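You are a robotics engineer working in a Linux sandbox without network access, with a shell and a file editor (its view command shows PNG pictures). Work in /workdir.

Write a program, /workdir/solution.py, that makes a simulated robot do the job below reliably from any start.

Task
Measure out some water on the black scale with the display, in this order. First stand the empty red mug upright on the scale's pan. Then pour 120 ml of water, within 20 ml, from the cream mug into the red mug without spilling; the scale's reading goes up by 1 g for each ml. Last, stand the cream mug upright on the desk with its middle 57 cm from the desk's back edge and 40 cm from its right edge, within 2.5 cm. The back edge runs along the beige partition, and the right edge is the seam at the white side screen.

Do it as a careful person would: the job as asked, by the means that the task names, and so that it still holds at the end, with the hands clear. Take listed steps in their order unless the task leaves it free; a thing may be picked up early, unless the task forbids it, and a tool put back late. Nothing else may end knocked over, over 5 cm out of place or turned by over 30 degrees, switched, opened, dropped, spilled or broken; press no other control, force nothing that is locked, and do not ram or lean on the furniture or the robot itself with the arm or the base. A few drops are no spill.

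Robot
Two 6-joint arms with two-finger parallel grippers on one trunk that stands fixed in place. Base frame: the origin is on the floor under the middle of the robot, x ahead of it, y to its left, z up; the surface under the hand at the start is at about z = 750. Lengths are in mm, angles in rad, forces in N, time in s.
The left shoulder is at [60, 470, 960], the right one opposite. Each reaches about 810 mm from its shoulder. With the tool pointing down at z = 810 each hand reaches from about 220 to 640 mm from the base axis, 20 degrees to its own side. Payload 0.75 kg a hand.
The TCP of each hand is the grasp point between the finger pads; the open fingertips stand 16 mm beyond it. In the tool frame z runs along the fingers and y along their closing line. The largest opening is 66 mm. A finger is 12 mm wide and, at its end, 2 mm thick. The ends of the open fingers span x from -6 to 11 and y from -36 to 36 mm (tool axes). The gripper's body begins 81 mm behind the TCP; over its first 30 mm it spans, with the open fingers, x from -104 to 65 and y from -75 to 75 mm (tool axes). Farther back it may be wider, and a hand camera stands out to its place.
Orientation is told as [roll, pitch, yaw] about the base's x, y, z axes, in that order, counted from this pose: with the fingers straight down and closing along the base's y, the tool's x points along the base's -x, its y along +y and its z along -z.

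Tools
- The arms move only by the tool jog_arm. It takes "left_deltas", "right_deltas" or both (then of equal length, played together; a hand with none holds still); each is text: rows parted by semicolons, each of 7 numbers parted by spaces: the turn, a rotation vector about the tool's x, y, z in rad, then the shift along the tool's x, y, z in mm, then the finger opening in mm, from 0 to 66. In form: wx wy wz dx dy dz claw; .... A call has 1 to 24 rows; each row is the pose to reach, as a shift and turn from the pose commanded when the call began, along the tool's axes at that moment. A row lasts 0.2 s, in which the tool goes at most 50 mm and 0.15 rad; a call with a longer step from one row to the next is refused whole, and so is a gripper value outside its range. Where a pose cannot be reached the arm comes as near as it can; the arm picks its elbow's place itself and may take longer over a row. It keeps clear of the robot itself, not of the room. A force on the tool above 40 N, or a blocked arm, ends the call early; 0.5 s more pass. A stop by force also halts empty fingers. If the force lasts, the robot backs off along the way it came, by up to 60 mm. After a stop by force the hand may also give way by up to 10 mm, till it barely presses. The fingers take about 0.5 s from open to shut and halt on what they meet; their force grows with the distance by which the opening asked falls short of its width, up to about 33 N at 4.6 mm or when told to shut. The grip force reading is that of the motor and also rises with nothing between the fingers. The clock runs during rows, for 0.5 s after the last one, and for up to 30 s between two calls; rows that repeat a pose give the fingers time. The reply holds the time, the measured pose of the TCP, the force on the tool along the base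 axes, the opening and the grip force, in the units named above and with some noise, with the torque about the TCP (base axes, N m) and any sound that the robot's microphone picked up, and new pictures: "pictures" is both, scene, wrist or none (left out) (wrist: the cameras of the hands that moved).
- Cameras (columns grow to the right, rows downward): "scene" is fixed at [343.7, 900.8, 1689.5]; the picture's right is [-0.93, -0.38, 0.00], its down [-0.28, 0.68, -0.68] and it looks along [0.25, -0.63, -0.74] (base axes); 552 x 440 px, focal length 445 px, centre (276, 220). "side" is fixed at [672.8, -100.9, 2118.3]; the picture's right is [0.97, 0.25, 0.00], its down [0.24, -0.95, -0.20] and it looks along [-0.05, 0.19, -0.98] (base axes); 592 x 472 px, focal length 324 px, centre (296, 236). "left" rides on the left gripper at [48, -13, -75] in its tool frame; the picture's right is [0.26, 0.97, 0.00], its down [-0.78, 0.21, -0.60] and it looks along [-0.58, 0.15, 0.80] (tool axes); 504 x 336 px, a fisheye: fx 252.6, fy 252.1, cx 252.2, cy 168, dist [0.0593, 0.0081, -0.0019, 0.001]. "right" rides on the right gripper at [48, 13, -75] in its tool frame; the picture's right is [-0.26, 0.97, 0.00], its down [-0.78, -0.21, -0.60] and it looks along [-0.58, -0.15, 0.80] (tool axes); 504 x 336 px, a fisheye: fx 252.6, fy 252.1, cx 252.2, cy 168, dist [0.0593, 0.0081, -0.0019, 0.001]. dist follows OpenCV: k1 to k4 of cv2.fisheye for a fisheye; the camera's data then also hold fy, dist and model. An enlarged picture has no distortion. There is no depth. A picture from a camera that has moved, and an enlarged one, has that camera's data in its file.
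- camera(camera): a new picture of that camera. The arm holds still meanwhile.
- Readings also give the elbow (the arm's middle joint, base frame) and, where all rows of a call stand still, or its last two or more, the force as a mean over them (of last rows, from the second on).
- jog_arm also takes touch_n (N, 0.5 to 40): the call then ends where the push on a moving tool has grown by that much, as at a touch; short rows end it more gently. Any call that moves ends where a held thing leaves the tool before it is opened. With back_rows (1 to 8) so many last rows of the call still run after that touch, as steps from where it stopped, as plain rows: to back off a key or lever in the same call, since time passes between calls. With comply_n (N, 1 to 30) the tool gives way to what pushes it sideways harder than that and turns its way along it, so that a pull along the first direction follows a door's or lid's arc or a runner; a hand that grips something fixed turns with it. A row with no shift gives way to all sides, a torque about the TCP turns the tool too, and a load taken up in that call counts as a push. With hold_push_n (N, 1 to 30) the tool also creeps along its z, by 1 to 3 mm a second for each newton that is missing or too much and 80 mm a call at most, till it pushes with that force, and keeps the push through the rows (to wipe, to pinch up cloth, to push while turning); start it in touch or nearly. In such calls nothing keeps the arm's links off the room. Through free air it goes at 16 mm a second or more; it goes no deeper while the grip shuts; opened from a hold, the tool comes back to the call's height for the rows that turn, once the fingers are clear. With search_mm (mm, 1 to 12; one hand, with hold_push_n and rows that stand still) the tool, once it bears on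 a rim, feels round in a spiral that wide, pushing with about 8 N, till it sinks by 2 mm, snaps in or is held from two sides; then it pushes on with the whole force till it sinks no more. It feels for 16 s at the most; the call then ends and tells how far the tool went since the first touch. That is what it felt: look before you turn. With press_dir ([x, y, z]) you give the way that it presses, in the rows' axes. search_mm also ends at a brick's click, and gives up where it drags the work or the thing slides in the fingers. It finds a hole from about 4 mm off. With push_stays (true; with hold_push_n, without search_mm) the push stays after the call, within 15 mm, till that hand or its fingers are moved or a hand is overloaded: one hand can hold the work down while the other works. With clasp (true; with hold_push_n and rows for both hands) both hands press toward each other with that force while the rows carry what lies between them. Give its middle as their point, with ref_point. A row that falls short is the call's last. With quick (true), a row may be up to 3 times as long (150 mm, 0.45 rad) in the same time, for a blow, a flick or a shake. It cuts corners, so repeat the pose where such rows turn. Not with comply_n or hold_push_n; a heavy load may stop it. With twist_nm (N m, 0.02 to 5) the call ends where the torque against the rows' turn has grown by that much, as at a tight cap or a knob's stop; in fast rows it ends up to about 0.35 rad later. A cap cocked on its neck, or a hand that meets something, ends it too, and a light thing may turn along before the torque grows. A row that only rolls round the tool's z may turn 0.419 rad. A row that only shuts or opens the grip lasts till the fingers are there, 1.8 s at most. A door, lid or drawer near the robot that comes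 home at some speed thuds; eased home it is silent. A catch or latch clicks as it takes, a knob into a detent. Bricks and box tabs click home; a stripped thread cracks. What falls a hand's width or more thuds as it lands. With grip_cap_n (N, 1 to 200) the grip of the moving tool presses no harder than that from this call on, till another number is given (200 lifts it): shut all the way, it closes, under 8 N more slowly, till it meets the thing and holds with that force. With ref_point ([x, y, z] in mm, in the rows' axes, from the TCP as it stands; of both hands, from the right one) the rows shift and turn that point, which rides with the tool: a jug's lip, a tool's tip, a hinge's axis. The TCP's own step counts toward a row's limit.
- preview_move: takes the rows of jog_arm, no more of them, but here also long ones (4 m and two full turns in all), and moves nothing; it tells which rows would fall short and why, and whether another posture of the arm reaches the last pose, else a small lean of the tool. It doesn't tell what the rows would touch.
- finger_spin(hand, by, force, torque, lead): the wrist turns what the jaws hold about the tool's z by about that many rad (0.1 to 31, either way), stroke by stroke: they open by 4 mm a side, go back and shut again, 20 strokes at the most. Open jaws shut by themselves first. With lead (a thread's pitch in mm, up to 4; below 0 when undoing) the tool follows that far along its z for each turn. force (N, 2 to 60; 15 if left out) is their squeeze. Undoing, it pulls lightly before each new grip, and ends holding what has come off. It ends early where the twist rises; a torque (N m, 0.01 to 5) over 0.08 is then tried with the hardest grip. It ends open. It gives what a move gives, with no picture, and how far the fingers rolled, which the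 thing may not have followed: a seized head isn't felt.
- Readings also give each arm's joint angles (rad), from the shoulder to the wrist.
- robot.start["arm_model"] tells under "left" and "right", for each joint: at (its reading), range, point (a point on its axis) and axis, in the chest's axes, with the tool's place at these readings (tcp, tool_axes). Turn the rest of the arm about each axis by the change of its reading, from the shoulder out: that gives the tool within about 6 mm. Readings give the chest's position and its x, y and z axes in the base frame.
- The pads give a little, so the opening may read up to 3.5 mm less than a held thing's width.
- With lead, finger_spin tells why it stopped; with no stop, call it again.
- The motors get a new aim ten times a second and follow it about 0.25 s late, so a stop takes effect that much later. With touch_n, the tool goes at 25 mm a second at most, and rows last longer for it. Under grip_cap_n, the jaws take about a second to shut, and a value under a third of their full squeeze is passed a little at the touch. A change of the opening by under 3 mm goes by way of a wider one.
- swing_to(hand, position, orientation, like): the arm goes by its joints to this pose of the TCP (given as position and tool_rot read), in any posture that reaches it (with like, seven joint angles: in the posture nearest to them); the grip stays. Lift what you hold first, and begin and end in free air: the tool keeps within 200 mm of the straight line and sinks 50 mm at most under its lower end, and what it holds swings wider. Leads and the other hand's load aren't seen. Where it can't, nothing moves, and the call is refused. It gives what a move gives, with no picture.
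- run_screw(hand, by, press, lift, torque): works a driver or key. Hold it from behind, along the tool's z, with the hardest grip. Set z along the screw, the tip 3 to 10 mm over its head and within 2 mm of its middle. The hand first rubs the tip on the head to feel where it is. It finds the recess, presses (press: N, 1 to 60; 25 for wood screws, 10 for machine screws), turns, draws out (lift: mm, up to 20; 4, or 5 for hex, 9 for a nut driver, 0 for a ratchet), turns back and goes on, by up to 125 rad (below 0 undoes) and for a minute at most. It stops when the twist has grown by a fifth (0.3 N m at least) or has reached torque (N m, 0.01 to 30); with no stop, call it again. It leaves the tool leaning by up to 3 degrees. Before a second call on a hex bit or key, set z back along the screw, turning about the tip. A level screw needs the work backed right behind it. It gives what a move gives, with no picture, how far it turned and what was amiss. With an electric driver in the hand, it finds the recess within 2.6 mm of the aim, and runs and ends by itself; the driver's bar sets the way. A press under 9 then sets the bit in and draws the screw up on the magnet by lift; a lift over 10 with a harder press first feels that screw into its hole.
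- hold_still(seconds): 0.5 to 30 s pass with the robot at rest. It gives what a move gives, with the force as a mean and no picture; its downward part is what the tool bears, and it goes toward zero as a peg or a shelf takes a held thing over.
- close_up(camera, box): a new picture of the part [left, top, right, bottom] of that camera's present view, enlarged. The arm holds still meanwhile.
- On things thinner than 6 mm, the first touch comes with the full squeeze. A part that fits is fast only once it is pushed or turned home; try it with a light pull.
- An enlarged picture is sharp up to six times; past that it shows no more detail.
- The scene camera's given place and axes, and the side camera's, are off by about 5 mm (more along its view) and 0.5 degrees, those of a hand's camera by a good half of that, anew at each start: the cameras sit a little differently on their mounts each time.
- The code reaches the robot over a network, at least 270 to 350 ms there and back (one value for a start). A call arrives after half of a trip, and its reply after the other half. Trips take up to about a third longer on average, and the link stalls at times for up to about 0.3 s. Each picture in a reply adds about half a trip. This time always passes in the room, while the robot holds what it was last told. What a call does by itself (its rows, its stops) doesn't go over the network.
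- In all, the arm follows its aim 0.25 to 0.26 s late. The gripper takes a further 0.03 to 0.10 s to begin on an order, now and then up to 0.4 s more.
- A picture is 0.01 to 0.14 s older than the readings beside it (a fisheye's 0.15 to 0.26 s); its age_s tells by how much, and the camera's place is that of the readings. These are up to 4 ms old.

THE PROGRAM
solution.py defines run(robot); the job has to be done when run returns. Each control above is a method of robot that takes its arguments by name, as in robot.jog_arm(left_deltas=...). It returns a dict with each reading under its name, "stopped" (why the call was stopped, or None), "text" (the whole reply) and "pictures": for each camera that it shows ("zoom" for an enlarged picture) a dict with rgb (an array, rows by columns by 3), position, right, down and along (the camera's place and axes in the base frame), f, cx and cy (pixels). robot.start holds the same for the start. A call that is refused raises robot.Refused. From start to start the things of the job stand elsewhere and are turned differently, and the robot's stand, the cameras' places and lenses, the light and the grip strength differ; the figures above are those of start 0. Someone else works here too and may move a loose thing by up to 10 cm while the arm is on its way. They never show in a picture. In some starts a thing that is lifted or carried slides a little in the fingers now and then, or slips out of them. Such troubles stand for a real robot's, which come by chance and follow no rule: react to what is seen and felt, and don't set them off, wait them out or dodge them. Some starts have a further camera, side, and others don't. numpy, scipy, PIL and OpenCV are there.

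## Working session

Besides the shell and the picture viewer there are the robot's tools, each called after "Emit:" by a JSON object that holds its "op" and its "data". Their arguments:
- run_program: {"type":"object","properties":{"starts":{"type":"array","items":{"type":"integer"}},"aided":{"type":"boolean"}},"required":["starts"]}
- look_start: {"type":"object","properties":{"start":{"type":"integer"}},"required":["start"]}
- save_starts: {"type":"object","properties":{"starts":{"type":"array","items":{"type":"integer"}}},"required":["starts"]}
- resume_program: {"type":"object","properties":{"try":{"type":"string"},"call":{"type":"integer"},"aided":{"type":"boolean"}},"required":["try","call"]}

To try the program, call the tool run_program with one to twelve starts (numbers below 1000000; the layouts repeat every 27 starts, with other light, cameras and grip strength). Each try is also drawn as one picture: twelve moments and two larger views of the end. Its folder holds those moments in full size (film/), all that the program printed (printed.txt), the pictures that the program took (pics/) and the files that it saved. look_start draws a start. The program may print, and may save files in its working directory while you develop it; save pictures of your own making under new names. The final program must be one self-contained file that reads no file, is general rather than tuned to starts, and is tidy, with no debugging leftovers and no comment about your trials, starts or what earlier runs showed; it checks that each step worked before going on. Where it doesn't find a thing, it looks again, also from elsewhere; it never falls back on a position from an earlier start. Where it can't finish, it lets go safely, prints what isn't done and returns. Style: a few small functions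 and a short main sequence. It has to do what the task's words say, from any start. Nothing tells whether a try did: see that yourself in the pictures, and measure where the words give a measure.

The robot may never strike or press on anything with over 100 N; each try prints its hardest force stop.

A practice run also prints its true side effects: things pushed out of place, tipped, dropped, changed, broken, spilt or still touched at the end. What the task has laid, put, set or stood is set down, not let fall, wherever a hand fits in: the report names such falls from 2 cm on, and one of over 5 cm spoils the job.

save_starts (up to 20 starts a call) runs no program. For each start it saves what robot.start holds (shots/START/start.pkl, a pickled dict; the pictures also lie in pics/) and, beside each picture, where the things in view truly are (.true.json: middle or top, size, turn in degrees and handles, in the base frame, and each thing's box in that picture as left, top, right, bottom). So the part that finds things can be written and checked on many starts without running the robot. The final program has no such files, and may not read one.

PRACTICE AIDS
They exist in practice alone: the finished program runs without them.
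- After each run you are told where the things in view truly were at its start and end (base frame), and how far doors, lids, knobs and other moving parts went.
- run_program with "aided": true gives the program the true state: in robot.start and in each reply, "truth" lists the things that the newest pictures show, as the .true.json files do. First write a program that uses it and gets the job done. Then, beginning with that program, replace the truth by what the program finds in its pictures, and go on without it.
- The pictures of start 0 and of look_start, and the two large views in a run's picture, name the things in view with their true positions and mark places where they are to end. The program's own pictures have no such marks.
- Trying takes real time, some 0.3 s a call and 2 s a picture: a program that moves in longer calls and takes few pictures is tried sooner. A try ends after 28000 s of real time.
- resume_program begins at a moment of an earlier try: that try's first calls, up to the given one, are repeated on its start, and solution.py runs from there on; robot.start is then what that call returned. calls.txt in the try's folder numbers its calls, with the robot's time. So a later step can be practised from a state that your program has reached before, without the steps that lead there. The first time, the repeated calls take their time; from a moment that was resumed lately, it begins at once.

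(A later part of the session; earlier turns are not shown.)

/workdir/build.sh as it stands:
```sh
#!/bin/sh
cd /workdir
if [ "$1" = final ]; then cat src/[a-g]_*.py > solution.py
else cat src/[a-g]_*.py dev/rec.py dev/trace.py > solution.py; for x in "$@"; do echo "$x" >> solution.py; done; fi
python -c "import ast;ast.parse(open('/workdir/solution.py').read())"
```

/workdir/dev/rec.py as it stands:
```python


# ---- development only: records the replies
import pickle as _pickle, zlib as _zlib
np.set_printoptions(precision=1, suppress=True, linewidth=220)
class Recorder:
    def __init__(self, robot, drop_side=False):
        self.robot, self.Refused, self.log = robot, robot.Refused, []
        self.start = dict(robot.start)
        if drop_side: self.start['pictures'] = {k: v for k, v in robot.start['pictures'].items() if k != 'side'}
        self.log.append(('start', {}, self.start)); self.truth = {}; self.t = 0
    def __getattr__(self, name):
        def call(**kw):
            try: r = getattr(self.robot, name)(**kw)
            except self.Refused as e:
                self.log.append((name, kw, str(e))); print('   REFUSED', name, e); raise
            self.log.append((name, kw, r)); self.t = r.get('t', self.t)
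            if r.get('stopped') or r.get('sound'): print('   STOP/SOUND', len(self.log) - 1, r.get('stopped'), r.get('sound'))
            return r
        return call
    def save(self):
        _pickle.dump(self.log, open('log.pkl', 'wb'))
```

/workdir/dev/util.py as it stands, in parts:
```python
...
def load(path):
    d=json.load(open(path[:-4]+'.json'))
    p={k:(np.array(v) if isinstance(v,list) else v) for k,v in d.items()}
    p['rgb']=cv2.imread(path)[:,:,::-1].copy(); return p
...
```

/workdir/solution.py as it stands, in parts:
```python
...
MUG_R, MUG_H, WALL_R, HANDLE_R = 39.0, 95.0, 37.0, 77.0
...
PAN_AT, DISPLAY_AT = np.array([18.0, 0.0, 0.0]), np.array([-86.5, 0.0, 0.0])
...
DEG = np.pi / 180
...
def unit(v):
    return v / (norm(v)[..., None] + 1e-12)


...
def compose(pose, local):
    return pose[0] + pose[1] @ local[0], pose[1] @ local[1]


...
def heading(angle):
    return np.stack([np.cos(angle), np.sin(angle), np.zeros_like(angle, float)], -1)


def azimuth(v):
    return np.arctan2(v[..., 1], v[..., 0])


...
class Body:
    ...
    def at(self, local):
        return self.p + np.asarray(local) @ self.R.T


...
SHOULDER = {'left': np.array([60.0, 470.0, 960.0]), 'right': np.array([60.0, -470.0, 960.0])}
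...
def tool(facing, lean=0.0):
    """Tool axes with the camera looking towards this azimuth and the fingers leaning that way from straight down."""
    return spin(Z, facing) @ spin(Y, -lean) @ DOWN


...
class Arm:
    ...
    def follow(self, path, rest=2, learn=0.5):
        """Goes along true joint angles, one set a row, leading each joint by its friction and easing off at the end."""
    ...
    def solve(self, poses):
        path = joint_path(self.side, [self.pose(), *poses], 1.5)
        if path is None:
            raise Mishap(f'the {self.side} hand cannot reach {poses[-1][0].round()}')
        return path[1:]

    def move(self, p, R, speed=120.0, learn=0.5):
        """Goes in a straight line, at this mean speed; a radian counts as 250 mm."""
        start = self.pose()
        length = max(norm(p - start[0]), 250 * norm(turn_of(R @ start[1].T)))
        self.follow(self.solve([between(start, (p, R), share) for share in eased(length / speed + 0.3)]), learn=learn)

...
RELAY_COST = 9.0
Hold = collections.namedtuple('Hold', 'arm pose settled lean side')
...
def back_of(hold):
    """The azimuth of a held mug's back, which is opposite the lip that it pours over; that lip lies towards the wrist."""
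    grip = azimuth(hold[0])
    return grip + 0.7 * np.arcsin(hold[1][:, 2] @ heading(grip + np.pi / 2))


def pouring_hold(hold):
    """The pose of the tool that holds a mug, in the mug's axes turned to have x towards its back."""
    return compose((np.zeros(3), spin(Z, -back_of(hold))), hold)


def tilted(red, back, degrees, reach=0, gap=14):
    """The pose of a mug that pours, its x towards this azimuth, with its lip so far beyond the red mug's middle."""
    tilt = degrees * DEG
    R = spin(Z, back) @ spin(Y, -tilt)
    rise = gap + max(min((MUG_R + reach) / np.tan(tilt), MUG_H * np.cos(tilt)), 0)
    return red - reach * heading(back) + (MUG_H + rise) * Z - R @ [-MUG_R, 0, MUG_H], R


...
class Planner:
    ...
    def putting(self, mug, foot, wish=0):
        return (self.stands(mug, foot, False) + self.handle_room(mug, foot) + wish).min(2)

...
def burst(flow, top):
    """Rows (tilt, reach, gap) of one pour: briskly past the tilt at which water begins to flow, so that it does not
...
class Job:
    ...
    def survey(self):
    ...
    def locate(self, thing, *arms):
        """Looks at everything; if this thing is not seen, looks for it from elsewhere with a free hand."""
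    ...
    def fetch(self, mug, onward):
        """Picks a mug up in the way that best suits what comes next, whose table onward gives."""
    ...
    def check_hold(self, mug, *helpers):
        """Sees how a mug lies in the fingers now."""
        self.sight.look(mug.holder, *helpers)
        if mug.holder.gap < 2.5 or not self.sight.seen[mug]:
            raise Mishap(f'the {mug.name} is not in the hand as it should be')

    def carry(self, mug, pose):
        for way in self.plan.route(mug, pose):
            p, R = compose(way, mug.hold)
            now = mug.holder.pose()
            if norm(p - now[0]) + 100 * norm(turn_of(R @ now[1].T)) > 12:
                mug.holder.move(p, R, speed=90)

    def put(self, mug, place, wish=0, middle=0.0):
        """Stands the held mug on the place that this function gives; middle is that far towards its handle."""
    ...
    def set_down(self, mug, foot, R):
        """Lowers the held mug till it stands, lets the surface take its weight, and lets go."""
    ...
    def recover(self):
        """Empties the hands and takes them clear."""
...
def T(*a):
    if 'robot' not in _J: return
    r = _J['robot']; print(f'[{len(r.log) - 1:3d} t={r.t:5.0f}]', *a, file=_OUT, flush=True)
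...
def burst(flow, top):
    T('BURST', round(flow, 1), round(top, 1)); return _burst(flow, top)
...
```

Emit:
{"op": "run_program", "data": {"starts": [27,2,16,1,22,6], "aided": true}}

```text
start 27: the program ran to its end; ended at 365 s after 197 calls; force stops 0; side effects: none; picture: runs/026_start27/film.png
truly, at the start (base frame, mm): mug middle [470.0, 107.0, 797.0], turned -16.0 degrees; post scale pan top [672.0, 134.0, 768.0], turned -135.0 degrees; mug middle [545.0, -117.0, 797.0], turned -135.0 degrees; spare desk top [827.0, 35.0, 750.0], turned -135.0 degrees; post scale tare button middle [559.0, 169.0, 769.0], slid to -0.0 (shut 0.0, open 2.0); usb stick middle [368.0, -42.0, 754.0], turned -95.0 degrees; eraser middle [426.0, -129.0, 756.0], turned -135.0 degrees; post scale middle [659.0, 147.0, 759.0], turned -135.0 degrees
truly, at the end (base frame, mm): mug middle [671.0, 154.0, 815.0], turned 38.0 degrees; post scale pan top [672.0, 134.0, 768.0], turned -135.0 degrees; mug middle [560.0, 10.0, 797.0], turned -71.0 degrees; spare desk top [827.0, 35.0, 750.0], turned -135.0 degrees; front right aerial middle [229.0, -719.0, 820.0], turned to -16.2 degrees (shut 0.0, open -75.0); router power plug middle [368.0, -618.0, 777.0], turned -144.0 degrees; sticky note middle [358.0, -689.0, 814.0], turned -133.0 degrees; network plug middle [286.0, -669.0, 779.0], turned -144.0 degrees; front left aerial middle [450.0, -585.0, 799.0], turned to 63.7 degrees (shut 0.0, open 75.0); wi-fi button middle [309.0, -726.0, 814.0], slid to -0.0 (shut 0.0, open 2.0); pairing button middle [286.0, -742.0, 814.0], slid to -0.0 (shut 0.0, open 2.0); left aerial middle [452.0, -684.0, 835.0], turned to -11.8 degrees (shut 0.0, open -75.0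); rear left aerial middle [485.0, -706.0, 824.0], turned to -0.4 degrees (shut 0.0, open 75.0); wireless router middle [374.0, -747.0, 782.0], turned -144.0 degrees; right aerial middle [262.0, -811.0, 824.0], turned to -5.1 degrees (shut 0.0, open -75.0)
truly, parts that move: post scale tare button slides from 0 (shut) to 2 (open) mm: -0 at the start, -0 to -0 on the way, -0 at the end; front right aerial turns from 0 (shut) to -75 (open) degrees: -16.2 at the start, -16.2 to -16.2 on the way, -16.2 at the end; front left aerial turns from 0 (shut) to 75 (open) degrees: 63.7 at the start, 63.7 to 63.7 on the way, 63.7 at the end; left aerial turns from 0 (shut) to -75 (open) degrees: -11.8 at the start, -11.8 to -11.8 on the way, -11.8 at the end; rear left aerial turns from 0 (shut) to 75 (open) degrees: -0.4 at the start, -0.4 to -0.4 on the way, -0.4 at the end; right aerial turns from 0 (shut) to -75 (open) degrees: -5.1 at the start, -5.1 to -5.1 on the way, -5.1 at the end; wi-fi button slides from 0 (shut) to 2 (open) mm: -0 at the start, -0 to -0 on the way, -0 at the end; pairing button slides from 0 (shut) to 2 (open) mm: -0 at the start, -0 to -0 on the way, -0 at the end
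The scale shows 108 ml in the red mug.

start 2: the program ran to its end; ended at 383 s after 215 calls; force stops 0; side effects: none; picture: runs/026_start2/film.png
truly, at the start (base frame, mm): mug middle [382.0, 31.0, 797.0], turned 73.0 degrees; post scale pan top [612.0, 53.0, 768.0], turned -135.0 degrees; mug middle [513.0, -187.0, 797.0], turned -135.0 degrees; spare desk top [757.0, -35.0, 750.0], turned -135.0 degrees; usb stick middle [297.0, -113.0, 754.0], turned -95.0 degrees; eraser middle [366.0, -210.0, 756.0], turned -135.0 degrees; post scale tare button middle [499.0, 88.0, 769.0], slid to -0.0 (shut 0.0, open 2.0); post scale middle [599.0, 66.0, 759.0], turned -135.0 degrees
truly, at the end (base frame, mm): mug middle [590.0, 82.0, 815.0], turned 127.0 degrees; post scale pan top [612.0, 53.0, 768.0], turned -135.0 degrees; mug middle [491.0, -58.0, 797.0], turned -72.0 degrees; spare desk top [757.0, -35.0, 750.0], turned -135.0 degrees; front left aerial middle [379.0, -656.0, 799.0], turned to 63.7 degrees (shut 0.0, open 75.0); router power plug middle [298.0, -689.0, 777.0], turned -144.0 degrees; sticky note middle [287.0, -760.0, 814.0], turned -133.0 degrees; left aerial middle [382.0, -755.0, 835.0], turned to -11.8 degrees (shut 0.0, open -75.0); network plug middle [216.0, -740.0, 779.0], turned -144.0 degrees; front right aerial middle [158.0, -789.0, 820.0], turned to -16.2 degrees (shut 0.0, open -75.0); wi-fi button middle [238.0, -796.0, 814.0], slid to -0.0 (shut 0.0, open 2.0); eraser middle [366.0, -210.0, 756.0], turned -135.0 degrees; rear left aerial middle [414.0, -777.0, 824.0], turned to -0.4 degrees (shut 0.0, open 75.0)
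truly, parts that move: post scale tare button slides from 0 (shut) to 2 (open) mm: -0 at the start, -0 to -0 on the way, -0 at the end; front left aerial turns from 0 (shut) to 75 (open) degrees: 63.7 at the start, 63.7 to 63.7 on the way, 63.7 at the end; router power button slides from 0 (shut) to 2 (open) mm: -0 at the start, -0 to -0 on the way, -0 at the end; left aerial turns from 0 (shut) to -75 (open) degrees: -11.8 at the start, -11.8 to -11.8 on the way, -11.8 at the end; wi-fi button slides from 0 (shut) to 2 (open) mm: -0 at the start, -0 to -0 on the way, -0 at the end; front right aerial turns from 0 (shut) to -75 (open) degrees: -16.2 at the start, -16.2 to -16.2 on the way, -16.2 at the end; rear left aerial turns from 0 (shut) to 75 (open) degrees: -0.4 at the start, -0.4 to -0.4 on the way, -0.4 at the end; pairing button slides from 0 (shut) to 2 (open) mm: -0 at the start, -0 to -0 on the way, -0 at the end
The scale shows 129 ml in the red mug.

start 16: the program ran to its end; ended at 361 s after 195 calls; force stops 0; side effects: none; picture: runs/026_start16/film.png
truly, at the start (base frame, mm): mug middle [401.0, 30.0, 797.0], turned -62.0 degrees; post scale pan top [611.0, 54.0, 768.0], turned -135.0 degrees; mug middle [489.0, -209.0, 797.0], turned -135.0 degrees; spare desk top [757.0, -35.0, 750.0], turned -135.0 degrees; usb stick middle [297.0, -113.0, 754.0], turned -95.0 degrees; eraser middle [365.0, -209.0, 756.0], turned -135.0 degrees; post scale tare button middle [499.0, 88.0, 769.0], slid to -0.0 (shut 0.0, open 2.0); post scale middle [598.0, 66.0, 759.0], turned -135.0 degrees
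truly, at the end (base frame, mm): mug middle [611.0, 69.0, 815.0], turned 6.0 degrees; post scale pan top [611.0, 54.0, 768.0], turned -135.0 degrees; mug middle [489.0, -61.0, 797.0], turned -77.0 degrees; spare desk top [757.0, -35.0, 750.0], turned -135.0 degrees; front left aerial middle [379.0, -656.0, 799.0], turned to 63.7 degrees (shut 0.0, open 75.0); router power plug middle [298.0, -689.0, 777.0], turned -144.0 degrees; sticky note middle [287.0, -760.0, 814.0], turned -133.0 degrees; left aerial middle [382.0, -755.0, 835.0], turned to -11.8 degrees (shut 0.0, open -75.0); network plug middle [216.0, -740.0, 779.0], turned -144.0 degrees; front right aerial middle [158.0, -789.0, 820.0], turned to -16.2 degrees (shut 0.0, open -75.0); wi-fi button middle [238.0, -796.0, 814.0], slid to -0.0 (shut 0.0, open 2.0); pairing button middle [216.0, -813.0, 814.0], slid to -0.0 (shut 0.0, open 2.0); rear left aerial middle [414.0, -777.0, 824.0], turned to -0.4 degrees (shut 0.0, open 75.0); eraser middle [365.0, -209.0, 756.0], turned -135.0 degrees
truly, parts that move: post scale tare button slides from 0 (shut) to 2 (open) mm: -0 at the start, -0 to -0 on the way, -0 at the end; front left aerial turns from 0 (shut) to 75 (open) degrees: 63.7 at the start, 63.7 to 63.7 on the way, 63.7 at the end; router power button slides from 0 (shut) to 2 (open) mm: -0 at the start, -0 to -0 on the way, -0 at the end; left aerial turns from 0 (shut) to -75 (open) degrees: -11.8 at the start, -11.8 to -11.8 on the way, -11.8 at the end; front right aerial turns from 0 (shut) to -75 (open) degrees: -16.2 at the start, -16.2 to -16.2 on the way, -16.2 at the end; rear left aerial turns from 0 (shut) to 75 (open) degrees: -0.4 at the start, -0.4 to -0.4 on the way, -0.4 at the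 end; wi-fi button slides from 0 (shut) to 2 (open) mm: -0 at the start, -0 to -0 on the way, -0 at the end; pairing button slides from 0 (shut) to 2 (open) mm: -0 at the start, -0 to -0 on the way, -0 at the end
The scale shows 111 ml in the red mug.

start 1: the program ran to its end; ended at 523 s after 300 calls; force stops 0; side effects: none; picture: runs/026_start1/film.png
truly, at the start (base frame, mm): mug middle [425.0, 11.0, 797.0], turned 39.0 degrees; post scale pan top [592.0, 73.0, 768.0], turned -135.0 degrees; mug middle [528.0, -158.0, 797.0], turned -135.0 degrees; spare desk top [757.0, -35.0, 750.0], turned -135.0 degrees; post scale tare button middle [479.0, 107.0, 769.0], slid to -0.0 (shut 0.0, open 2.0); usb stick middle [297.0, -113.0, 754.0], turned -95.0 degrees; eraser middle [346.0, -190.0, 756.0], turned -135.0 degrees; post scale middle [579.0, 86.0, 759.0], turned -135.0 degrees
truly, at the end (base frame, mm): mug middle [586.0, 100.0, 815.0], turned 72.0 degrees; post scale pan top [592.0, 73.0, 768.0], turned -135.0 degrees; mug middle [493.0, -62.0, 797.0], turned -67.0 degrees; spare desk top [757.0, -35.0, 750.0], turned -135.0 degrees; front left aerial middle [379.0, -656.0, 799.0], turned to 63.7 degrees (shut 0.0, open 75.0); router power plug middle [298.0, -689.0, 777.0], turned -144.0 degrees; sticky note middle [287.0, -760.0, 814.0], turned -133.0 degrees; left aerial middle [382.0, -755.0, 835.0], turned to -11.8 degrees (shut 0.0, open -75.0); network plug middle [216.0, -740.0, 779.0], turned -144.0 degrees; front right aerial middle [158.0, -789.0, 820.0], turned to -16.2 degrees (shut 0.0, open -75.0); wi-fi button middle [238.0, -796.0, 814.0], slid to -0.0 (shut 0.0, open 2.0); rear left aerial middle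 [414.0, -777.0, 824.0], turned to -0.4 degrees (shut 0.0, open 75.0); pairing button middle [216.0, -813.0, 814.0], slid to -0.0 (shut 0.0, open 2.0)
truly, parts that move: post scale tare button slides from 0 (shut) to 2 (open) mm: -0 at the start, -0 to -0 on the way, -0 at the end; front left aerial turns from 0 (shut) to 75 (open) degrees: 63.7 at the start, 63.7 to 63.7 on the way, 63.7 at the end; left aerial turns from 0 (shut) to -75 (open) degrees: -11.8 at the start, -11.8 to -11.8 on the way, -11.8 at the end; front right aerial turns from 0 (shut) to -75 (open) degrees: -16.2 at the start, -16.2 to -16.2 on the way, -16.2 at the end; rear left aerial turns from 0 (shut) to 75 (open) degrees: -0.4 at the start, -0.4 to -0.4 on the way, -0.4 at the end; wi-fi button slides from 0 (shut) to 2 (open) mm: -0 at the start, -0 to -0 on the way, -0 at the end; pairing button slides from 0 (shut) to 2 (open) mm: -0 at the start, -0 to -0 on the way, -0 at the end
Trying again, since the cream mug is sliding out of the fingers.
The scale shows 123 ml in the red mug.

start 22: the program ran to its end; ended at 304 s after 174 calls; force stops 0; side effects: none; picture: runs/026_start22/film.png
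truly, at the start (base frame, mm): mug middle [301.0, 84.0, 797.0], turned -11.0 degrees; post scale pan top [400.0, 320.0, 768.0], turned -90.0 degrees; mug middle [551.0, 53.0, 797.0], turned -90.0 degrees; spare desk top [560.0, 360.0, 750.0], turned -90.0 degrees; post scale tare button middle [296.0, 265.0, 769.0], slid to -0.0 (shut 0.0, open 2.0); post scale middle [382.0, 320.0, 759.0], turned -90.0 degrees; front right aerial middle [670.0, -597.0, 820.0], turned to -16.2 degrees (shut 0.0, open -75.0); network plug middle [676.0, -521.0, 779.0], turned -99.0 degrees; router power plug middle [698.0, -427.0, 777.0], turned -99.0 degrees; sticky note middle [740.0, -484.0, 814.0], turned -88.0 degrees; front left aerial middle [732.0, -346.0, 799.0], turned to 63.7 degrees (shut 0.0, open 75.0); usb stick middle [290.0, -20.0, 754.0], turned -50.0 degrees
truly, at the end (base frame, mm): mug middle [418.0, 327.0, 815.0], turned 22.0 degrees; post scale pan top [400.0, 320.0, 768.0], turned -90.0 degrees; mug middle [377.0, 147.0, 797.0], turned -105.0 degrees; spare desk top [560.0, 360.0, 750.0], turned -90.0 degrees; post scale tare button middle [296.0, 265.0, 769.0], slid to -0.0 (shut 0.0, open 2.0); post scale middle [382.0, 320.0, 759.0], turned -90.0 degrees; microfibre cloth middle [351.0, 679.0, 753.0], its own corners [[173.0, 833.0, 743.0], [198.0, 511.0, 754.0], [520.0, 531.0, 753.0], [494.0, 853.0, 755.0]], 100% lying open; lid middle [550.0, 760.0, 960.0], turned -90.0 degrees
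truly, parts that move: post scale tare button slides from 0 (shut) to 2 (open) mm: -0 at the start, -0 to -0 on the way, -0 at the end; front right aerial turns from 0 (shut) to -75 (open) degrees: -16.2 at the start, -16.2 to -16.2 on the way, -16.2 at the end; front left aerial turns from 0 (shut) to 75 (open) degrees: 63.7 at the start, 63.7 to 63.7 on the way, 63.7 at the end
The scale shows 124 ml in the red mug.

start 6: the program ran to its end; ended at 307 s after 182 calls; force stops 0; side effects: none; picture: runs/026_start6/film.png
truly, at the start (base frame, mm): mug middle [337.0, 93.0, 797.0], turned 85.0 degrees; post scale pan top [415.0, 320.0, 768.0], turned -90.0 degrees; mug middle [493.0, 11.0, 797.0], turned -90.0 degrees; spare desk top [560.0, 360.0, 750.0], turned -90.0 degrees; usb stick middle [290.0, -20.0, 754.0], turned -50.0 degrees; eraser middle [427.0, -40.0, 756.0], turned -90.0 degrees; post scale tare button middle [311.0, 265.0, 769.0], slid to -0.0 (shut 0.0, open 2.0); post scale middle [397.0, 320.0, 759.0], turned -90.0 degrees
truly, at the end (base frame, mm): mug middle [420.0, 337.0, 815.0], turned 82.0 degrees; post scale pan top [415.0, 320.0, 768.0], turned -90.0 degrees; mug middle [388.0, 147.0, 797.0], turned -34.0 degrees; spare desk top [560.0, 360.0, 750.0], turned -90.0 degrees; post scale tare button middle [311.0, 265.0, 769.0], slid to -0.0 (shut 0.0, open 2.0); post scale middle [397.0, 320.0, 759.0], turned -90.0 degrees; microfibre cloth middle [351.0, 679.0, 753.0], its own corners [[173.0, 833.0, 743.0], [198.0, 511.0, 754.0], [520.0, 531.0, 753.0], [494.0, 853.0, 755.0]], 100% lying open; lid middle [550.0, 760.0, 960.0], turned -90.0 degrees
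truly, parts that move: post scale tare button slides from 0 (shut) to 2 (open) mm: -0 at the start, -0 to -0 on the way, -0 at the end
The scale shows 126 ml in the red mug.
```

```bash
cd /workdir/dev; python sum.py 026; grep -n "TAKE cream left" -A40 ../runs/026_start1/trace.txt | cut -c1-260 | head -60
```

```text
026_start1 seam6.0 Rl38 Cr30 Cl45 300 B67.0/61.8 389 [179 !!! Mishap the cream mug is sliding out of the fingers Cl45 389 B67.1/66.2 407 B68.4/68.8 423 t=  523] goal [8. 3.] (bbox 13, axis 12)
026_start2 seam6.7 Rl45 Cr15 Cl45 300 B67.0/68.5 407 B70.8/70.6 429 t=  383] goal [7. 7.] (bbox 10, axis 17)
026_start6 seam15.0 Rl15 Cl30 300 B67.0/67.0 407 B69.2/69.3 426 t=  307] goal [0. 2.] (bbox 9, axis 11)
026_start16 seam4.2 Rl45 Cr15 Cl45 300 B67.0/69.5 411 t=  360] goal [6. 4.] (bbox 9, axis 14)
026_start22 seam9.4 Rl0 Cl38 300 B67.0/66.2 404 B69.0/68.4 424 t=  304] goal [-1.  6.] (bbox 4, axis 15)
026_start27 seam14.2 Rl45 Cr38 Cl45 300 B67.0/66.7 408 t=  364] goal [6. 5.] (bbox 10, axis 14)
38:[117 t=  214] TAKE cream left [352.9 -23.7 826.7] lean 45 facing -105 grip-handle -102
39-[118 t=  217] settle left [352.9 -23.7 868.7] [1.  0.7 0.3] [-0.1 -0.6  0.1] elbow 1.5 M 0.91
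40-[121 t=  224] lifted [-0.2  1.7 31.2] M 1.23
41-[125 t=  227] look sc si le | scale scsi [8 5 0]| red mug scsi [9 3 1] h-4| cream mug scsile [10  1 -2] h10 tilt 14.9/14 hold r35 bite10 lean34 roll0 gap 7.2 | play l [ 0.2  0.5 -0.3  1.2 -0.3  0.4]
42-[125 t=  227] route [[370, -42, 787], [471, 76, 787], [471, 76, 787]]
43-[134 t=  244] look sc si le ri | scale scsi [8 5 0]| red mug riscsi [9 4 1] h-4| cream mug silerisc [10  7  1] h11 tilt 2.3/2 hold r37 bite9 lean32 roll0 gap 6.8 | play l [-0.3  0.2 -0.2  1.1 -0.6  0.4] | play r [0.  0.  0.  0.1 0.2 0. ]
44-[137 t=  248] display right (122, np.float32(0.18318461))
45-[138 t=  248] display scene (300, np.float32(0.9268741))
46-[141 t=  253] display right (922, np.float32(0.18803401))
47-[142 t=  253] display scene (300, np.float32(0.9272978))
48-[142 t=  253] WEIGH 300
49-[144 t=  261] settle left [557.   26.  968.7] [-0.9 -0.5  1.4] [ 0.5 -0.4 -0.2] elbow 1.22 M 1.35
50-[150 t=  265] look sc si le ri | scale scrisi [8 5 0]| red mug riscsi [7 5 1] h1| cream mug leriscsi [10  6  0] h11 tilt 28.8/30 hold r36 bite7 lean33 roll1 gap 6.0 | play l [ 0.1  0.3 -0.4  0.3 -0.5 -0.2] | play r [ 0.  -0.  -0.   0.   0.1 -0.1]
51-[153 t=  272] settle left [560.5  26.8 970.3] [-0.9  0.7 -1. ] [ 0.4 -0.1 -0.3] elbow 1.23 M 1.35
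52-[159 t=  277] look sc si le ri | scale scrisi [ 8  5 -1]| red mug riscsi [7 5 1] h1| cream mug lescsiri [10  7 -1] h10 tilt 33.4/34 hold r36 bite7 lean32 roll2 gap 5.8 | play l [-0.   0.3 -0.1  0.8 -0.2  0.1] | play r [ 0.   0.   0.   0.1  0.1 -0.1]
53-[159 t=  277] BURST 48.0 67.0
54-[166 t=  288] look sc si le ri | scale scrisi [ 8  4 -1]| red mug riscsi [7 5 1] h1| cream mug risi [10  7 -2] h9 tilt 41.0/42 hold r36 bite4 lean33 roll3 gap 4.8 | play l [0. 0. 0. 0. 0. 0.] | play r [ 0.   0.   0.   0.1  0.1 -0. ]
55-[166 t=  288] reached 61.8
56-[169 t=  293] display right (389, np.float32(0.94051194))
57-[172 t=  296] display right (389, np.float32(0.93926024))
58-[172 t=  296] WEIGH 389
59-[173 t=  299] settle left [561.8  34.2 966.8] [1.9 0.7 1.7] [-0.1 -0.6  0.3] elbow 1.31 M 1.29
60-[179 t=  304] look sc si le ri | scale scrisi [ 8  4 -1]| red mug riscsi [7 5 1] h1| cream mug sclesiri [11  6 -2] h10 tilt 41.0/43 hold r34 bite-9 lean32 roll10 gap 4.8 | play l [-0.5 -0.4 -0.2  0.8 -0.7  0.1] | play r [-0.  -0.   0.   0.1  0.1  0.1]
61-[179 t=  304] !!! Mishap the cream mug is sliding out of the fingers
62-[184 t=  325] route [[473, 74, 787], [390, -28, 787], [390, -28, 770]]
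63-[187 t=  334] SET cream mug [389.9 -28.4 749.7] handle -85
64-[188 t=  336] settle left [355.9 -27.3 865.8] [-0.1 -0.1  1.3] [-0.1  0.1  0.3] elbow 1.31 M 1.21
65-[197 t=  356] look sc si | scale scsi [ 8  5 -1]| red mug scsi [7 5 1] h1| cream mug scsi [7 2 0] h4
66-[204 t=  370] look sc si le | scale scsi [ 8  5 -1]| red mug scsi [7 4 1] h1| cream mug lescsi [8 2 1] h4 | play l [0.1 0.1 0.  0.2 0.  0. ]
67:[204 t=  370] TAKE cream left [338.5 -31.6 827.1] lean 45 facing -105 grip-handle -92
68-[205 t=  373] settle left [338.5 -31.6 869.1] [0.9 0.2 1. ] [-0.1 -0.   0.2] elbow 1.52 M 0.91
69-[208 t=  380] lifted [ 0.7  1.8 32. ] M 1.17
70-[212 t=  383] look sc si le | scale scsi [ 8  5 -1]| red mug scsi [7 5 1] h1| cream mug scsile [ 8  2 -1] h7 tilt 12.1/12 hold r35 bite9 lean34 roll3 gap 6.4 | play l [ 0.   0.3 -0.1  1.1  0.1  0.4]
71-[212 t=  383] route [[364, -50, 787], [473, 74, 787], [473, 74, 787]]
72-[221 t=  400] look sc si le ri | scale scsi [ 8  5 -1]| red mug risisc [7 5 1] h1| cream mug lesiscri [9 5 1] h7 tilt 1.0/1 hold r36 bite9 lean32 roll2 gap 6.2 | play l [-0.2 -0.  -0.1  1.1 -0.1  0.4] | play r [ 0.   0.   0.   0.1  0.1 -0. ]
73-[224 t=  404] display right (277, np.float32(0.1606929))
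74-[225 t=  404] display scene (389, np.float32(0.9169277))
75-[228 t=  409] display right (464, np.float32(0.4010377))
76-[229 t=  409] display scene (389, np.float32(0.9166043))
77-[229 t=  409] WEIGH 389
78-[231 t=  417] settle left [561.1  29.9 962.8] [1.6 0.9 1.6] [ 0.3 -0.8  0.1] elbow 1.29 M 1.29
79-[237 t=  421] look sc si le ri | scale scrisi [ 8  4 -1]| red mug riscsi [8 5 1] h-2| cream mug sclesiri [9 5 1] h5 tilt 37.8/39 hold r36 bite7 lean34 roll3 gap 6.0 | play l [ 0.1  0.1 -0.2 -0.1 -0.2 -0.2] | play r [ 0.  -0.  -0.   0.   0.1 -0. ]
80-[239 t=  427] settle left [563.   31.6 963.8] [ 1.1  1.1 -0.8] [ 0.3 -0.   0.1] elbow 1.32 M 1.29
81-[245 t=  431] look sc si le ri | scale scrisi [ 8  5 -1]| red mug riscsi [8 5 1] h-2| cream mug lesiri [10  5  0] h4 tilt 41.8/43 hold r34 bite8 lean34 roll2 gap 6.2 | play l [-0.   0.2 -0.1  0.2 -0.1  0. ] | play r [ 0.   0.   0.   0.   0.1 -0. ]
82-[245 t=  431] BURST 61.8 67.1
83-[252 t=  442] look sc si le ri | scale scrisi [ 8  4 -1]| red mug riscsi [8 5 1] h-2| cream mug lesiri [10  5 -1] h4 tilt 45.3/46 hold r35 bite4 lean33 roll2 gap 5.4 | play l [-0.1  0.1  0.  -0.3  0.1  0. ] | play r [ 0.   0.   0.   0.   0.1 -0. ]
84-[252 t=  442] reached 66.2
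85-[255 t=  446] display right (407, np.float32(0.94854534))
86-[258 t=  450] display right (407, np.float32(0.95038897))
87-[258 t=  450] WEIGH 407
88-[259 t=  453] settle left [564.8  37.5 964. ] [-0.2  0.6 -1.4] [ 0.4 -0.2  0.1] elbow 1.34 M 1.27
89-[265 t=  457] look sc si le ri | scale scrisi [ 8  4 -1]| red mug riscsi [8 5 1] h-2| cream mug lesiri [ 9  5 -1] h3 tilt 45.3/46 hold r35 bite4 lean34 roll3 gap 5.4 | play l [ 0.   0.2 -0.  -0.1 -0.2 -0.1] | play r [ 0.   0.   0.   0.   0.1 -0. ]
90-[265 t=  457] BURST 66.2 68.4
91-[272 t=  468] look sc si le ri | scale scrisi [ 8  4 -1]| red mug riscsi [8 5 2] h-2| cream mug lerisi [ 9  5 -1] h3 tilt 48.2/49 hold r36 bite4 lean33 roll2 gap 5.4 | play l [-0.   0.   0.  -0.7  0.2 -0.1] | play r [0.  0.  0.  0.  0.1 0. ]
92-[272 t=  468] reached 68.8
93-[275 t=  472] display right (423, np.float32(0.9419787))
94-[278 t=  476] display right (423, np.float32(0.94293493))
95-[278 t=  476] WEIGH 423
96-[281 t=  488] route [[473, 73, 787], [491, -41, 787], [491, -41, 787]]
97-[287 t=  497] look sc si le | scale scsi [ 8  5 -1]| red mug sisc [8 4 2] h-2| cream mug lescsi [9 4 1] h7 tilt 7.3/6 hold r36 bite2 lean27 roll1 gap 4.8 | play l [-0.1  0.1 -0.   1.  -0.1  0.2]
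```

```bash
cd /workdir/dev; grep -n "BURST" -A12 ../runs/026_start27/trace.txt | cut -c1-200; python cmdq.py 026_start27 150 190 left
```

```text
53:[162 t=  288] BURST 48.0 67.0
54-[169 t=  300] look sc si le ri | scale sirisc [ 7  5 -2]| red mug scri [7 6 1] h2| cream mug lescrisi [9 4 0] h-0 tilt 45.6/47 hold r33 bite13 lean42 roll6 gap 8.8 | play l [ 0.2  0.3  0.  -0.   0.
55-[169 t=  300] reached 66.7
56-[172 t=  304] display right (408, np.float32(0.9275932))
57-[175 t=  308] display right (408, np.float32(0.9282258))
58-[175 t=  308] WEIGH 408
59-[179 t=  328] route [[555, 116, 787], [561, 30, 787], [561, 30, 787]]
60-[185 t=  336] look sc si le | scale scsi [ 7  5 -2]| red mug sisc [7 6 1] h2| cream mug lesisc [7 3 0] h1 tilt 2.6/2 hold r35 bite13 lean40 roll6 gap 8.6 | play l [-0.   0.1  0.1  0.5  0.3  0.3]
61-[185 t=  336] SET cream mug [561.   29.9 749.5] handle -70
62-[186 t=  340] settle left [533.7   8.4 843.1] [ 1.3 -0.4  1.7] [ 0.1 -0.1  0.3] elbow 1.14 M 1.34
63-[195 t=  355] look sc si le | scale scsi [ 7  5 -2]| red mug sisc [8 4 1] h-3| cream mug sisc [7 4 0] h1 | play l [0. 0. 0. 0. 0. 0.]
64-[197 t=  364] END poured 108 mark [564.3  20.9 749.5]
152 hold t278 q [0.703 1.234] err [0.042 0.02 ] tau [4.7 3. ] |F| 7 M0 1.02  
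154 hold t280 q [0.703 1.234] err [0.042 0.02 ] tau [4.4 2.8] |F| 7 M0 1.02  
156 jog_ t284 q [0.735 1.166] err [0.051 0.003] tau [3.8 0.1] |F| 14 M0 1.04  
159 hold t286 q [0.735 1.168] err [0.051 0.005] tau [4.7 2.8] |F| 7 M0 1.04  
161 hold t288 q [0.733 1.168] err [0.049 0.005] tau [4.1 2.3] |F| 6 M0 1.04  
163 jog_ t295 q [0.874 1.07 ] err [0.049 0.013] tau [4.6 2.6] |F| 7 M0 1.08  
166 hold t298 q [0.873 1.068] err [0.048 0.011] tau [5.2 2.8] |F| 8 M0 1.08  
168 hold t300 q [0.873 1.068] err [0.048 0.011] tau [4.4 2.3] |F| 7 M0 1.08  
170 hold t303 q [0.871 1.068] err [0.046 0.011] tau [4.2 2.1] |F| 7 M0 1.08  
171 hold t304 q [0.871 1.068] err [0.046 0.011] tau [4.3 2.2] |F| 7 M0 1.08  
173 hold t307 q [0.871 1.068] err [0.046 0.011] tau [4.7 2.5] |F| 7 M0 1.08  
174 hold t308 q [0.871 1.068] err [0.046 0.011] tau [4.6 2.3] |F| 8 M0 1.08  
176 jog_ t314 q [0.869 1.066] err [0.044 0.009] tau [3.8 1.8] |F| 7 M0 1.08  
177 jog_ t319 q [0.869 1.066] err [0.039 0.005] tau [2.9 3.4] |F| 14 M0 1.01  
178 jog_ t325 q [0.511 1.485] err [0.064 0.007] tau [6.  0.8] |F| 17 M0 0.9  
179 jog_ t328 q [0.518 1.452] err [0.037 0.003] tau [3.5 3.7] |F| 9 M0 0.91  
180 jog_ t330 q [0.599 1.51 ] err [0.036 0.011] tau [ 1.1 -1.7] |F| 11 M0 0.93  
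181 jog_ t334 q [0.785 1.157] err [0.041 0.005] tau [ 2.1 -0.9] |F| 12 M0 1.03  
184 hold t336 q [0.785 1.159] err [0.041 0.007] tau [2.9 0.2] |F| 10 M0 1.03  
186 jog_ t340 q [0.836 1.143] err [ 0.042 -0.   ] tau [3.1 1.9] |F| 5 M0 1.05  
187 jog_ t342 q [0.848 1.168] err [0.031 0.016] tau [2.3 3. ] |F| 9 M0 1.04  
188 jog_ t344 q [0.85  1.164] err [0.024 0.01 ] tau [2.4 4.8] |F| 17 M0 1.04  
189 jog_ t347 q [0.85  1.164] err [0.024 0.01 ] tau [0.3 0.4] |F| 1 M0 1.04  
190 jog_ t350 q [0.763 1.124] err [0.035 0.003] tau [ 0.4 -0.7] |F| 4 M0 1.03  
```

```bash
cd /workdir/dev; cat holds.py; python holds.py 026; python holds.py 025; python holds.py 024; python - <<'E'
import pickle,glob
for d in sorted(glob.glob('/workdir/runs/02[56]_start*')):
    log=pickle.load(open(d+'/log.pkl','rb'))
    g=[(round(r['left_grip_force']),r['left_opening']) for n,k,r in log if isinstance(r,dict) and r.get('left_opening',99)<12]
    print(d[-12:],max(g),g[-1])
E
```

```text
import sys,glob,re
for d in sorted(sum((glob.glob(f'/workdir/runs/{a}_start*') for a in sys.argv[1:]),[])):
    out=''
    for l in open(d+'/trace.txt'):
        t=l[14:].strip(); w=t.split()
        if t.startswith('TAKE'): out+=f"\n  {w[1][0].upper()}{w[2][0]} lean {w[w.index('lean')+1]} γ{w[-1]}:"
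        elif t.startswith('lifted'): out+=' '+t[7:]
        elif t.startswith('BURST'): out+=' B'
        elif t.startswith('look'):
            m=re.search(r'tilt ([\d.]+)/(\d+) hold r(\d+) bite(-?\d+) lean(-?\d+) roll(-?\d+) gap (\d[\d.]*)',t)
            if m: out+=f" {m[4]}/{abs(int(m[5]))}/{m[7]}"
    print(d.split('/')[-1],out)
026_start1 
  Rl lean 38 γ148: [-0.7  0.7 32.2] M 1.07 17/30/8.0 17/30/8.0
  Cr lean 30 γ-98: [-1.  -1.7 31.4] M 1.24 16/26/7.6 15/27/7.6
  Cl lean 45 γ-102: [-0.2  1.7 31.2] M 1.23 10/34/7.2 9/32/6.8 7/33/6.0 7/32/5.8 B 4/33/4.8 -9/32/4.8
  Cl lean 45 γ-92: [ 0.7  1.8 32. ] M 1.17 9/34/6.4 9/32/6.2 7/34/6.0 8/34/6.2 B 4/33/5.4 4/34/5.4 B 4/33/5.4 2/27/4.8
026_start16 
  Rl lean 45 γ62: [-2.   0.7 32.4] M 1.18 11/35/6.8 11/34/6.8
  Cr lean 15 γ-83: [ 0.6 -1.  36.4] M 1.14 17/13/3.8 17/14/3.8
  Cl lean 45 γ-82: [-1.4  0.7 30.3] M 1.24 10/36/7.6 12/36/7.6 9/38/7.6 B 8/36/7.3 11/35/7.3
026_start2 
  Rl lean 45 γ108: [-0.   0.6 34.9] M 0.99 10/39/7.9 10/39/7.9
  Cr lean 15 γ-83: [-0.2  0.2 33.4] M 1.2 15/13/4.4 14/13/4.4
  Cl lean 45 γ-77: [-2.5  2.3 32.2] M 1.22 9/39/7.7 9/39/7.7 8/39/7.7 B 7/38/7.7 12/39/7.7 6/38/7.7 B 7/38/7.7 8/37/7.7
026_start22 
  Rl lean 0 γ-132: [ 0.5  0.1 35.8] M 0.91 18/0/3.6 18/0/3.6
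  Cl lean 38 γ-62: [-18.1  14.7  32.6] M 1.26 13/28/6.1 13/27/5.9 13/27/5.5 13/26/5.3 B 14/24/5.2 13/24/5.2 B 14/24/5.2 13/25/5.2
026_start27 
  Rl lean 45 γ-162: [-0.7  1.2 31.6] M 0.96 13/33/6.8 13/33/6.8
  Cr lean 38 γ-103: [-11.6  -9.6  30.5] M 1.27 13/30/7.6 12/31/7.6
  Cl lean 45 γ-72: [-1.6 -0.1 30.9] M 1.19 14/43/9.4 13/41/9.2 13/42/9.0 14/42/8.8 B 13/42/8.8 13/40/8.6
026_start6 
  Rl lean 15 γ138: [-0.1  0.9 32.9] M 1.02 17/14/4.5 17/14/4.5
  Cl lean 30 γ-62: [-11.8  13.4  31.6] M 1.27 15/25/5.5 14/26/5.5 14/27/5.5 15/26/5.5 B 13/27/5.5 15/25/5.5 B 15/25/5.5 15/25/5.5
025_start0 
  Rl lean 45 γ-152: [-0.7  1.2 34.8] M 0.95 13/40/8.6 13/40/8.6
  Cr lean 38 γ-93: [-8.4 -7.3 31.5] M 1.27 15/27/6.1 15/27/6.1
  Cl lean 45 γ-72: [ 1.4  1.2 32.8] M 1.19 12/43/9.4 12/42/9.0 12/42/8.6 12/42/8.6 B 7/42/8.6 11/43/8.6
025_start12 
  Rl lean 0 γ148: [-0.1 -0.1 35.5] M 0.8 20/1/3.6 20/1/3.6
  Cl lean 38 γ-62: [-22.3  27.1  29.3] M 1.26 14/27/6.0 13/26/5.7 13/26/5.5 B 14/26/5.5 14/25/5.5 16/22/5.5 13/26/5.5 B 13/26/5.5 11/21/4.8
025_start19 
  Rl lean 0 γ112: [ 0.2  1.  36. ] M 0.92 17/0/4.7 16/1/4.7
  Cl lean 45 γ-62: [-26.3  30.2  31.9] M 1.26 7/37/6.8 8/36/6.8 8/36/6.8 8/36/6.8 8/36/6.8 B 8/36/6.7 8/34/6.7
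025_start21 
  Rl lean 0 γ108: [-0.3 -0.8 36. ] M 0.87 21/1/4.8 21/1/4.8
  Cl lean 38 γ-62: [-12.6  13.5  33.3] M 1.26 14/26/5.2 12/27/5.2 13/27/5.2 B 14/25/5.2 12/26/5.2
025_start27 
  Rl lean 45 γ-162: [-0.7  1.5 31.5] M 0.96 13/34/6.8
  Rl lean 45 γ-162: [-2.5  0.5 32.2] M 0.97 13/34/7.0 13/34/7.0
  Cr lean 38 γ-103: [-12.4 -11.8  30.8] M 1.27 12/30/7.4 13/31/7.4
  Cl lean 45 γ-72: [-0.5  0.9 32.7] M 1.19 14/43/9.6 14/42/9.6 13/43/9.2 13/42/9.0 B 12/42/9.0 13/42/9.0 B 13/42/9.0
025_start9 
  Rl lean 38 γ-98: [-0.1  1.7 33.2] M 1.11 16/29/7.1 17/28/7.1
  Cr lean 15 γ-88: [ 0.5 -0.8 33.3] M 1.15 15/14/5.5 15/14/5.5
  Cl lean 45 γ-62: [-0.3  1.6 30.9] M 1.23 9/35/6.4 8/34/6.4 7/36/6.3 B 7/35/6.3 9/34/6.3
024_start0 
  Rl lean 50 γ-162: [ 0.2  0.4 33.9] M 0.96 9/41/7.6 9/40/7.6
  Cr lean 40 γ-93: [-1.2 -1.9 30.8] M 1.28 13/32/6.5 12/29/6.5
  Cl lean 50 γ-82: [ 0.8  0.3 32.8] M 1.19 12/44/8.3 7/44/8.3 3/43/7.9 2/43/7.9 B
024_start1 
  Rl lean 40 γ138: [-1.   2.4 32.9] M 1.07 15/26/6.0 15/27/6.2
  Cr lean 30 γ-98: [-1.6 -1.9 31. ] M 1.24 21/27/7.6 15/17/6.0
  Cl lean 50 γ-92: [-0.6  2.3 30.7] M 1.18 4/41/7.6 4/41/7.6 3/42/7.6 2/42/7.6 B 3/42/7.6 1/43/7.4 B 3/42/7.6 2/37/6.8
024_start12 
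  Rl lean 0 γ158: [-2.5  0.5 35.3] M 0.81 20/1/4.6 20/1/4.6
  Cl lean 50 γ-72: [-15.7  21.6  27.9] M 1.25 5/39/6.9 5/37/6.7 -2/36/5.0 -2/36/5.0 B -2/36/4.6 -3/36/4.6
  Cl lean 50 γ-62: [-17.3  20.9  30.2] M 1.22 7/43/7.0 4/41/6.4 4/40/6.3 B 3/41/6.4 3/40/6.4
024_start16 
  Rl lean 50 γ62: [-0.9  0.4 32.6] M 1.03 10/49/7.3
  Rl lean 50 γ-142: [ 0.7  1.4 33.8] M 1.0 7/37/5.7 8/36/5.7
  Cr lean 15 γ-83: [-0.9 -0.8 35. ] M 1.13 16/14/4.6 16/14/4.6
  Cl lean 50 γ-72: [-1.5  1.4 31.9] M 1.2 17/38/5.7 8/37/5.7 5/39/5.4 5/39/5.4 B 3/38/5.4 4/39/5.4 B 4/38/5.4 4/36/5.1
024_start19 
  Rl lean 0 γ-168: [ 0.2 -1.1 36.2] M 0.82 19/0/4.9 18/0/4.9
  Cl lean 50 γ-62: [-34.1  40.2  29.1] M 1.22 3/38/6.8 3/36/6.8 3/38/6.7 B
  Cl lean 50 γ-52: [-34.2  39.1  29.4] M 1.22 6/50/6.7
  Cl lean 50 γ-37: [-16.5  19.7  28.7] M 1.22 3/39/6.5 3/37/6.5 2/40/6.5 3/39/6.3 B
  Cl lean 50 γ-42: [-16.5  21.8  27.9] M 1.24 1/38/5.9 3/36/6.1 3/38/5.9 B
  Cl lean 50 γ-153: [-20.   17.6  32.1] M 1.21 5/40/7.6 5/38/7.6
  Cl lean 0 γ78: [-0.9  0.6 34.6] M 1.15 15/1/3.8 14/1/3.8 14/0/3.8 B 16/0/3.8 15/0/3.8
024_start2 
  Rl lean 50 γ108: [-0.4 -1.  36. ] M 0.98 8/43/8.4 8/44/8.4
  Cr lean 30 γ-118: [-0.2  2.2 34.6] M 1.18 17/26/7.0 17/29/6.8
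  Cl lean 50 γ-77: [-0.5  2.4 33.7] M 1.18 9/42/8.1 9/41/7.9 10/43/7.9 9/42/7.9 B 8/43/7.9 8/43/7.9 B 9/43/7.9 4/41/7.7
s/025_start0 (34, 10.4) (32, 8.3)
/025_start12 (23, 5.5) (22, 4.8)
/025_start19 (27, 6.7) (26, 6.7)
/025_start21 (34, 5.2) (32, 5.2)
/025_start27 (34, 9.0) (33, 8.8)
s/025_start9 (34, 9.7) (33, 6.3)
s/026_start1 (23, 5.4) (22, 4.8)
/026_start16 (34, 7.6) (33, 7.3)
s/026_start2 (34, 7.7) (33, 7.7)
/026_start22 (21, 5.9) (20, 5.2)
/026_start27 (34, 9.2) (32, 8.6)
s/026_start6 (24, 5.5) (22, 5.5)
```

```bash
cd /workdir; cat > dev/exp_bite.py <<'E'

def _exp(robot):
    job = Job(robot); job.survey(); cream = job.cream; left = job.arms[0]
    global RELAY_COST; RELAY_COST = 1e9
    job.fetch(job.red, lambda: job.plan.putting(job.red, job.scale.at(PAN_AT))); job.put(job.red, lambda: job.scale.at(PAN_AT))
    for lean, bite, off in CASES:
        def pin(lean, side): return np.array([WALL_R, -side * off, MUG_H - bite]), tool(-side * np.pi / 2, lean)
        job.plan.holds = [Hold(left, pin(lean * DEG, -1), pin(0.85 * lean * DEG, -1), lean * DEG, -1)]
        job.plan.free_lip = np.zeros((1, 36))
        try:
            job.locate(cream); T('CASE', lean, bite, off)
            job.fetch(cream, lambda: np.zeros((1, 36)))
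            back = azimuth(cream.R[:, 0]) + back_of(cream.hold); hold = pouring_hold(cream.hold)
            red = np.r_[(cream.p + 60 * unit(SHOULDER['left'] - cream.p) - 50 * heading(back))[:2], 760]
            left.move(*compose(tilted(red, back, 22), hold), speed=60); job.check_hold(cream)
            for k in range(3):
                T('BURST')
                left.follow(left.solve([compose(tilted(red, back, t - 27, r, g), hold) for t, r, g in burst(48, 67)]), learn=0); job.check_hold(cream)
            job.carry(cream, (job.origin[0] + 20 * Z, job.origin[1])); job.check_hold(cream)
            job.set_down(cream, *job.origin)
        except Mishap as m:
            print(m); job.recover()
    job.recover()
_run = _exp
CASES = [(45, 18, 5), (45, 24, 8), (45, 30, 11), (45, 24, 2), (38, 24, 6), (38, 18, 5)]
E
./build.sh; cat dev/exp_bite.py >> solution.py
```

```text
(no output)
```

Emit:
{"op": "run_program", "data": {"starts": [6,7], "aided": true}}

```text
start 6: the program ran to its end; ended at 587 s after 326 calls; force stops 1, the hardest at 40 N; side effects: none; picture: runs/027_start6/film.png
truly, at the start (base frame, mm): mug middle [337.0, 93.0, 797.0], turned 85.0 degrees; post scale pan top [415.0, 320.0, 768.0], turned -90.0 degrees; mug middle [493.0, 11.0, 797.0], turned -90.0 degrees; spare desk top [560.0, 360.0, 750.0], turned -90.0 degrees; usb stick middle [290.0, -20.0, 754.0], turned -50.0 degrees; eraser middle [427.0, -40.0, 756.0], turned -90.0 degrees; post scale tare button middle [311.0, 265.0, 769.0], slid to -0.0 (shut 0.0, open 2.0); post scale middle [397.0, 320.0, 759.0], turned -90.0 degrees
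truly, at the end (base frame, mm): mug middle [408.0, 335.0, 815.0], turned 120.0 degrees; post scale pan top [415.0, 320.0, 768.0], turned -90.0 degrees; mug middle [415.0, 36.0, 797.0], turned -136.0 degrees; spare desk top [560.0, 360.0, 750.0], turned -90.0 degrees; post scale tare button middle [311.0, 265.0, 769.0], slid to -0.0 (shut 0.0, open 2.0); post scale middle [397.0, 320.0, 759.0], turned -90.0 degrees; microfibre cloth middle [351.0, 679.0, 753.0], its own corners [[173.0, 833.0, 743.0], [198.0, 511.0, 754.0], [520.0, 531.0, 753.0], [494.0, 853.0, 755.0]], 100% lying open; lid middle [550.0, 760.0, 960.0], turned -90.0 degrees
truly, parts that move: post scale tare button slides from 0 (shut) to 2 (open) mm: -0 at the start, -0 to -0 on the way, -0 at the end; front left aerial turns from 0 (shut) to 75 (open) degrees: 63.7 at the start, 63.7 to 63.7 on the way, 63.7 at the end
the fingers missed the rim of the cream mug
   STOP/SOUND 263 stopped in row 15 (left hand): the force on the tool passed its limit at 40 N (the readings are from after the stop); the commanded pose is now the measured one None
the left arm was stopped: stopped in row 15 (left hand): the force on the tool passed its limit at 40 N (the readings are from after the stop); the commanded pose is now the measured one

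start 7: the program ran to its end; ended at 646 s after 373 calls; force stops 0; side effects: none; picture: runs/027_start7/film.png
truly, at the start (base frame, mm): mug middle [344.0, 138.0, 797.0], turned -143.0 degrees; post scale pan top [367.0, 320.0, 768.0], turned -90.0 degrees; mug middle [482.0, 38.0, 797.0], turned -90.0 degrees; spare desk top [510.0, 360.0, 750.0], turned -90.0 degrees; usb stick middle [240.0, -20.0, 754.0], turned -50.0 degrees; eraser middle [379.0, -40.0, 756.0], turned -90.0 degrees; post scale middle [349.0, 320.0, 759.0], turned -90.0 degrees; post scale tare button middle [263.0, 265.0, 769.0], slid to -0.0 (shut 0.0, open 2.0); lid middle [500.0, 760.0, 960.0], turned -90.0 degrees; water bottle middle [500.0, 760.0, 856.0], turned -90.0 degrees
truly, at the end (base frame, mm): mug middle [358.0, 305.0, 815.0], turned -122.0 degrees; post scale pan top [367.0, 320.0, 768.0], turned -90.0 degrees; mug middle [493.0, 27.0, 797.0], turned -79.0 degrees; spare desk top [510.0, 360.0, 750.0], turned -90.0 degrees; post scale middle [349.0, 320.0, 759.0], turned -90.0 degrees; post scale tare button middle [263.0, 265.0, 769.0], slid to -0.0 (shut 0.0, open 2.0); microfibre cloth middle [301.0, 679.0, 753.0], its own corners [[124.0, 833.0, 743.0], [148.0, 511.0, 754.0], [470.0, 531.0, 753.0], [444.0, 853.0, 755.0]], 100% lying open; lid middle [500.0, 760.0, 960.0], turned -90.0 degrees
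truly, parts that move: post scale tare button slides from 0 (shut) to 2 (open) mm: -0 at the start, -0 to -0 on the way, -0 at the end; front left aerial turns from 0 (shut) to 75 (open) degrees: 63.7 at the start, 63.7 to 63.7 on the way, 63.7 at the end
```

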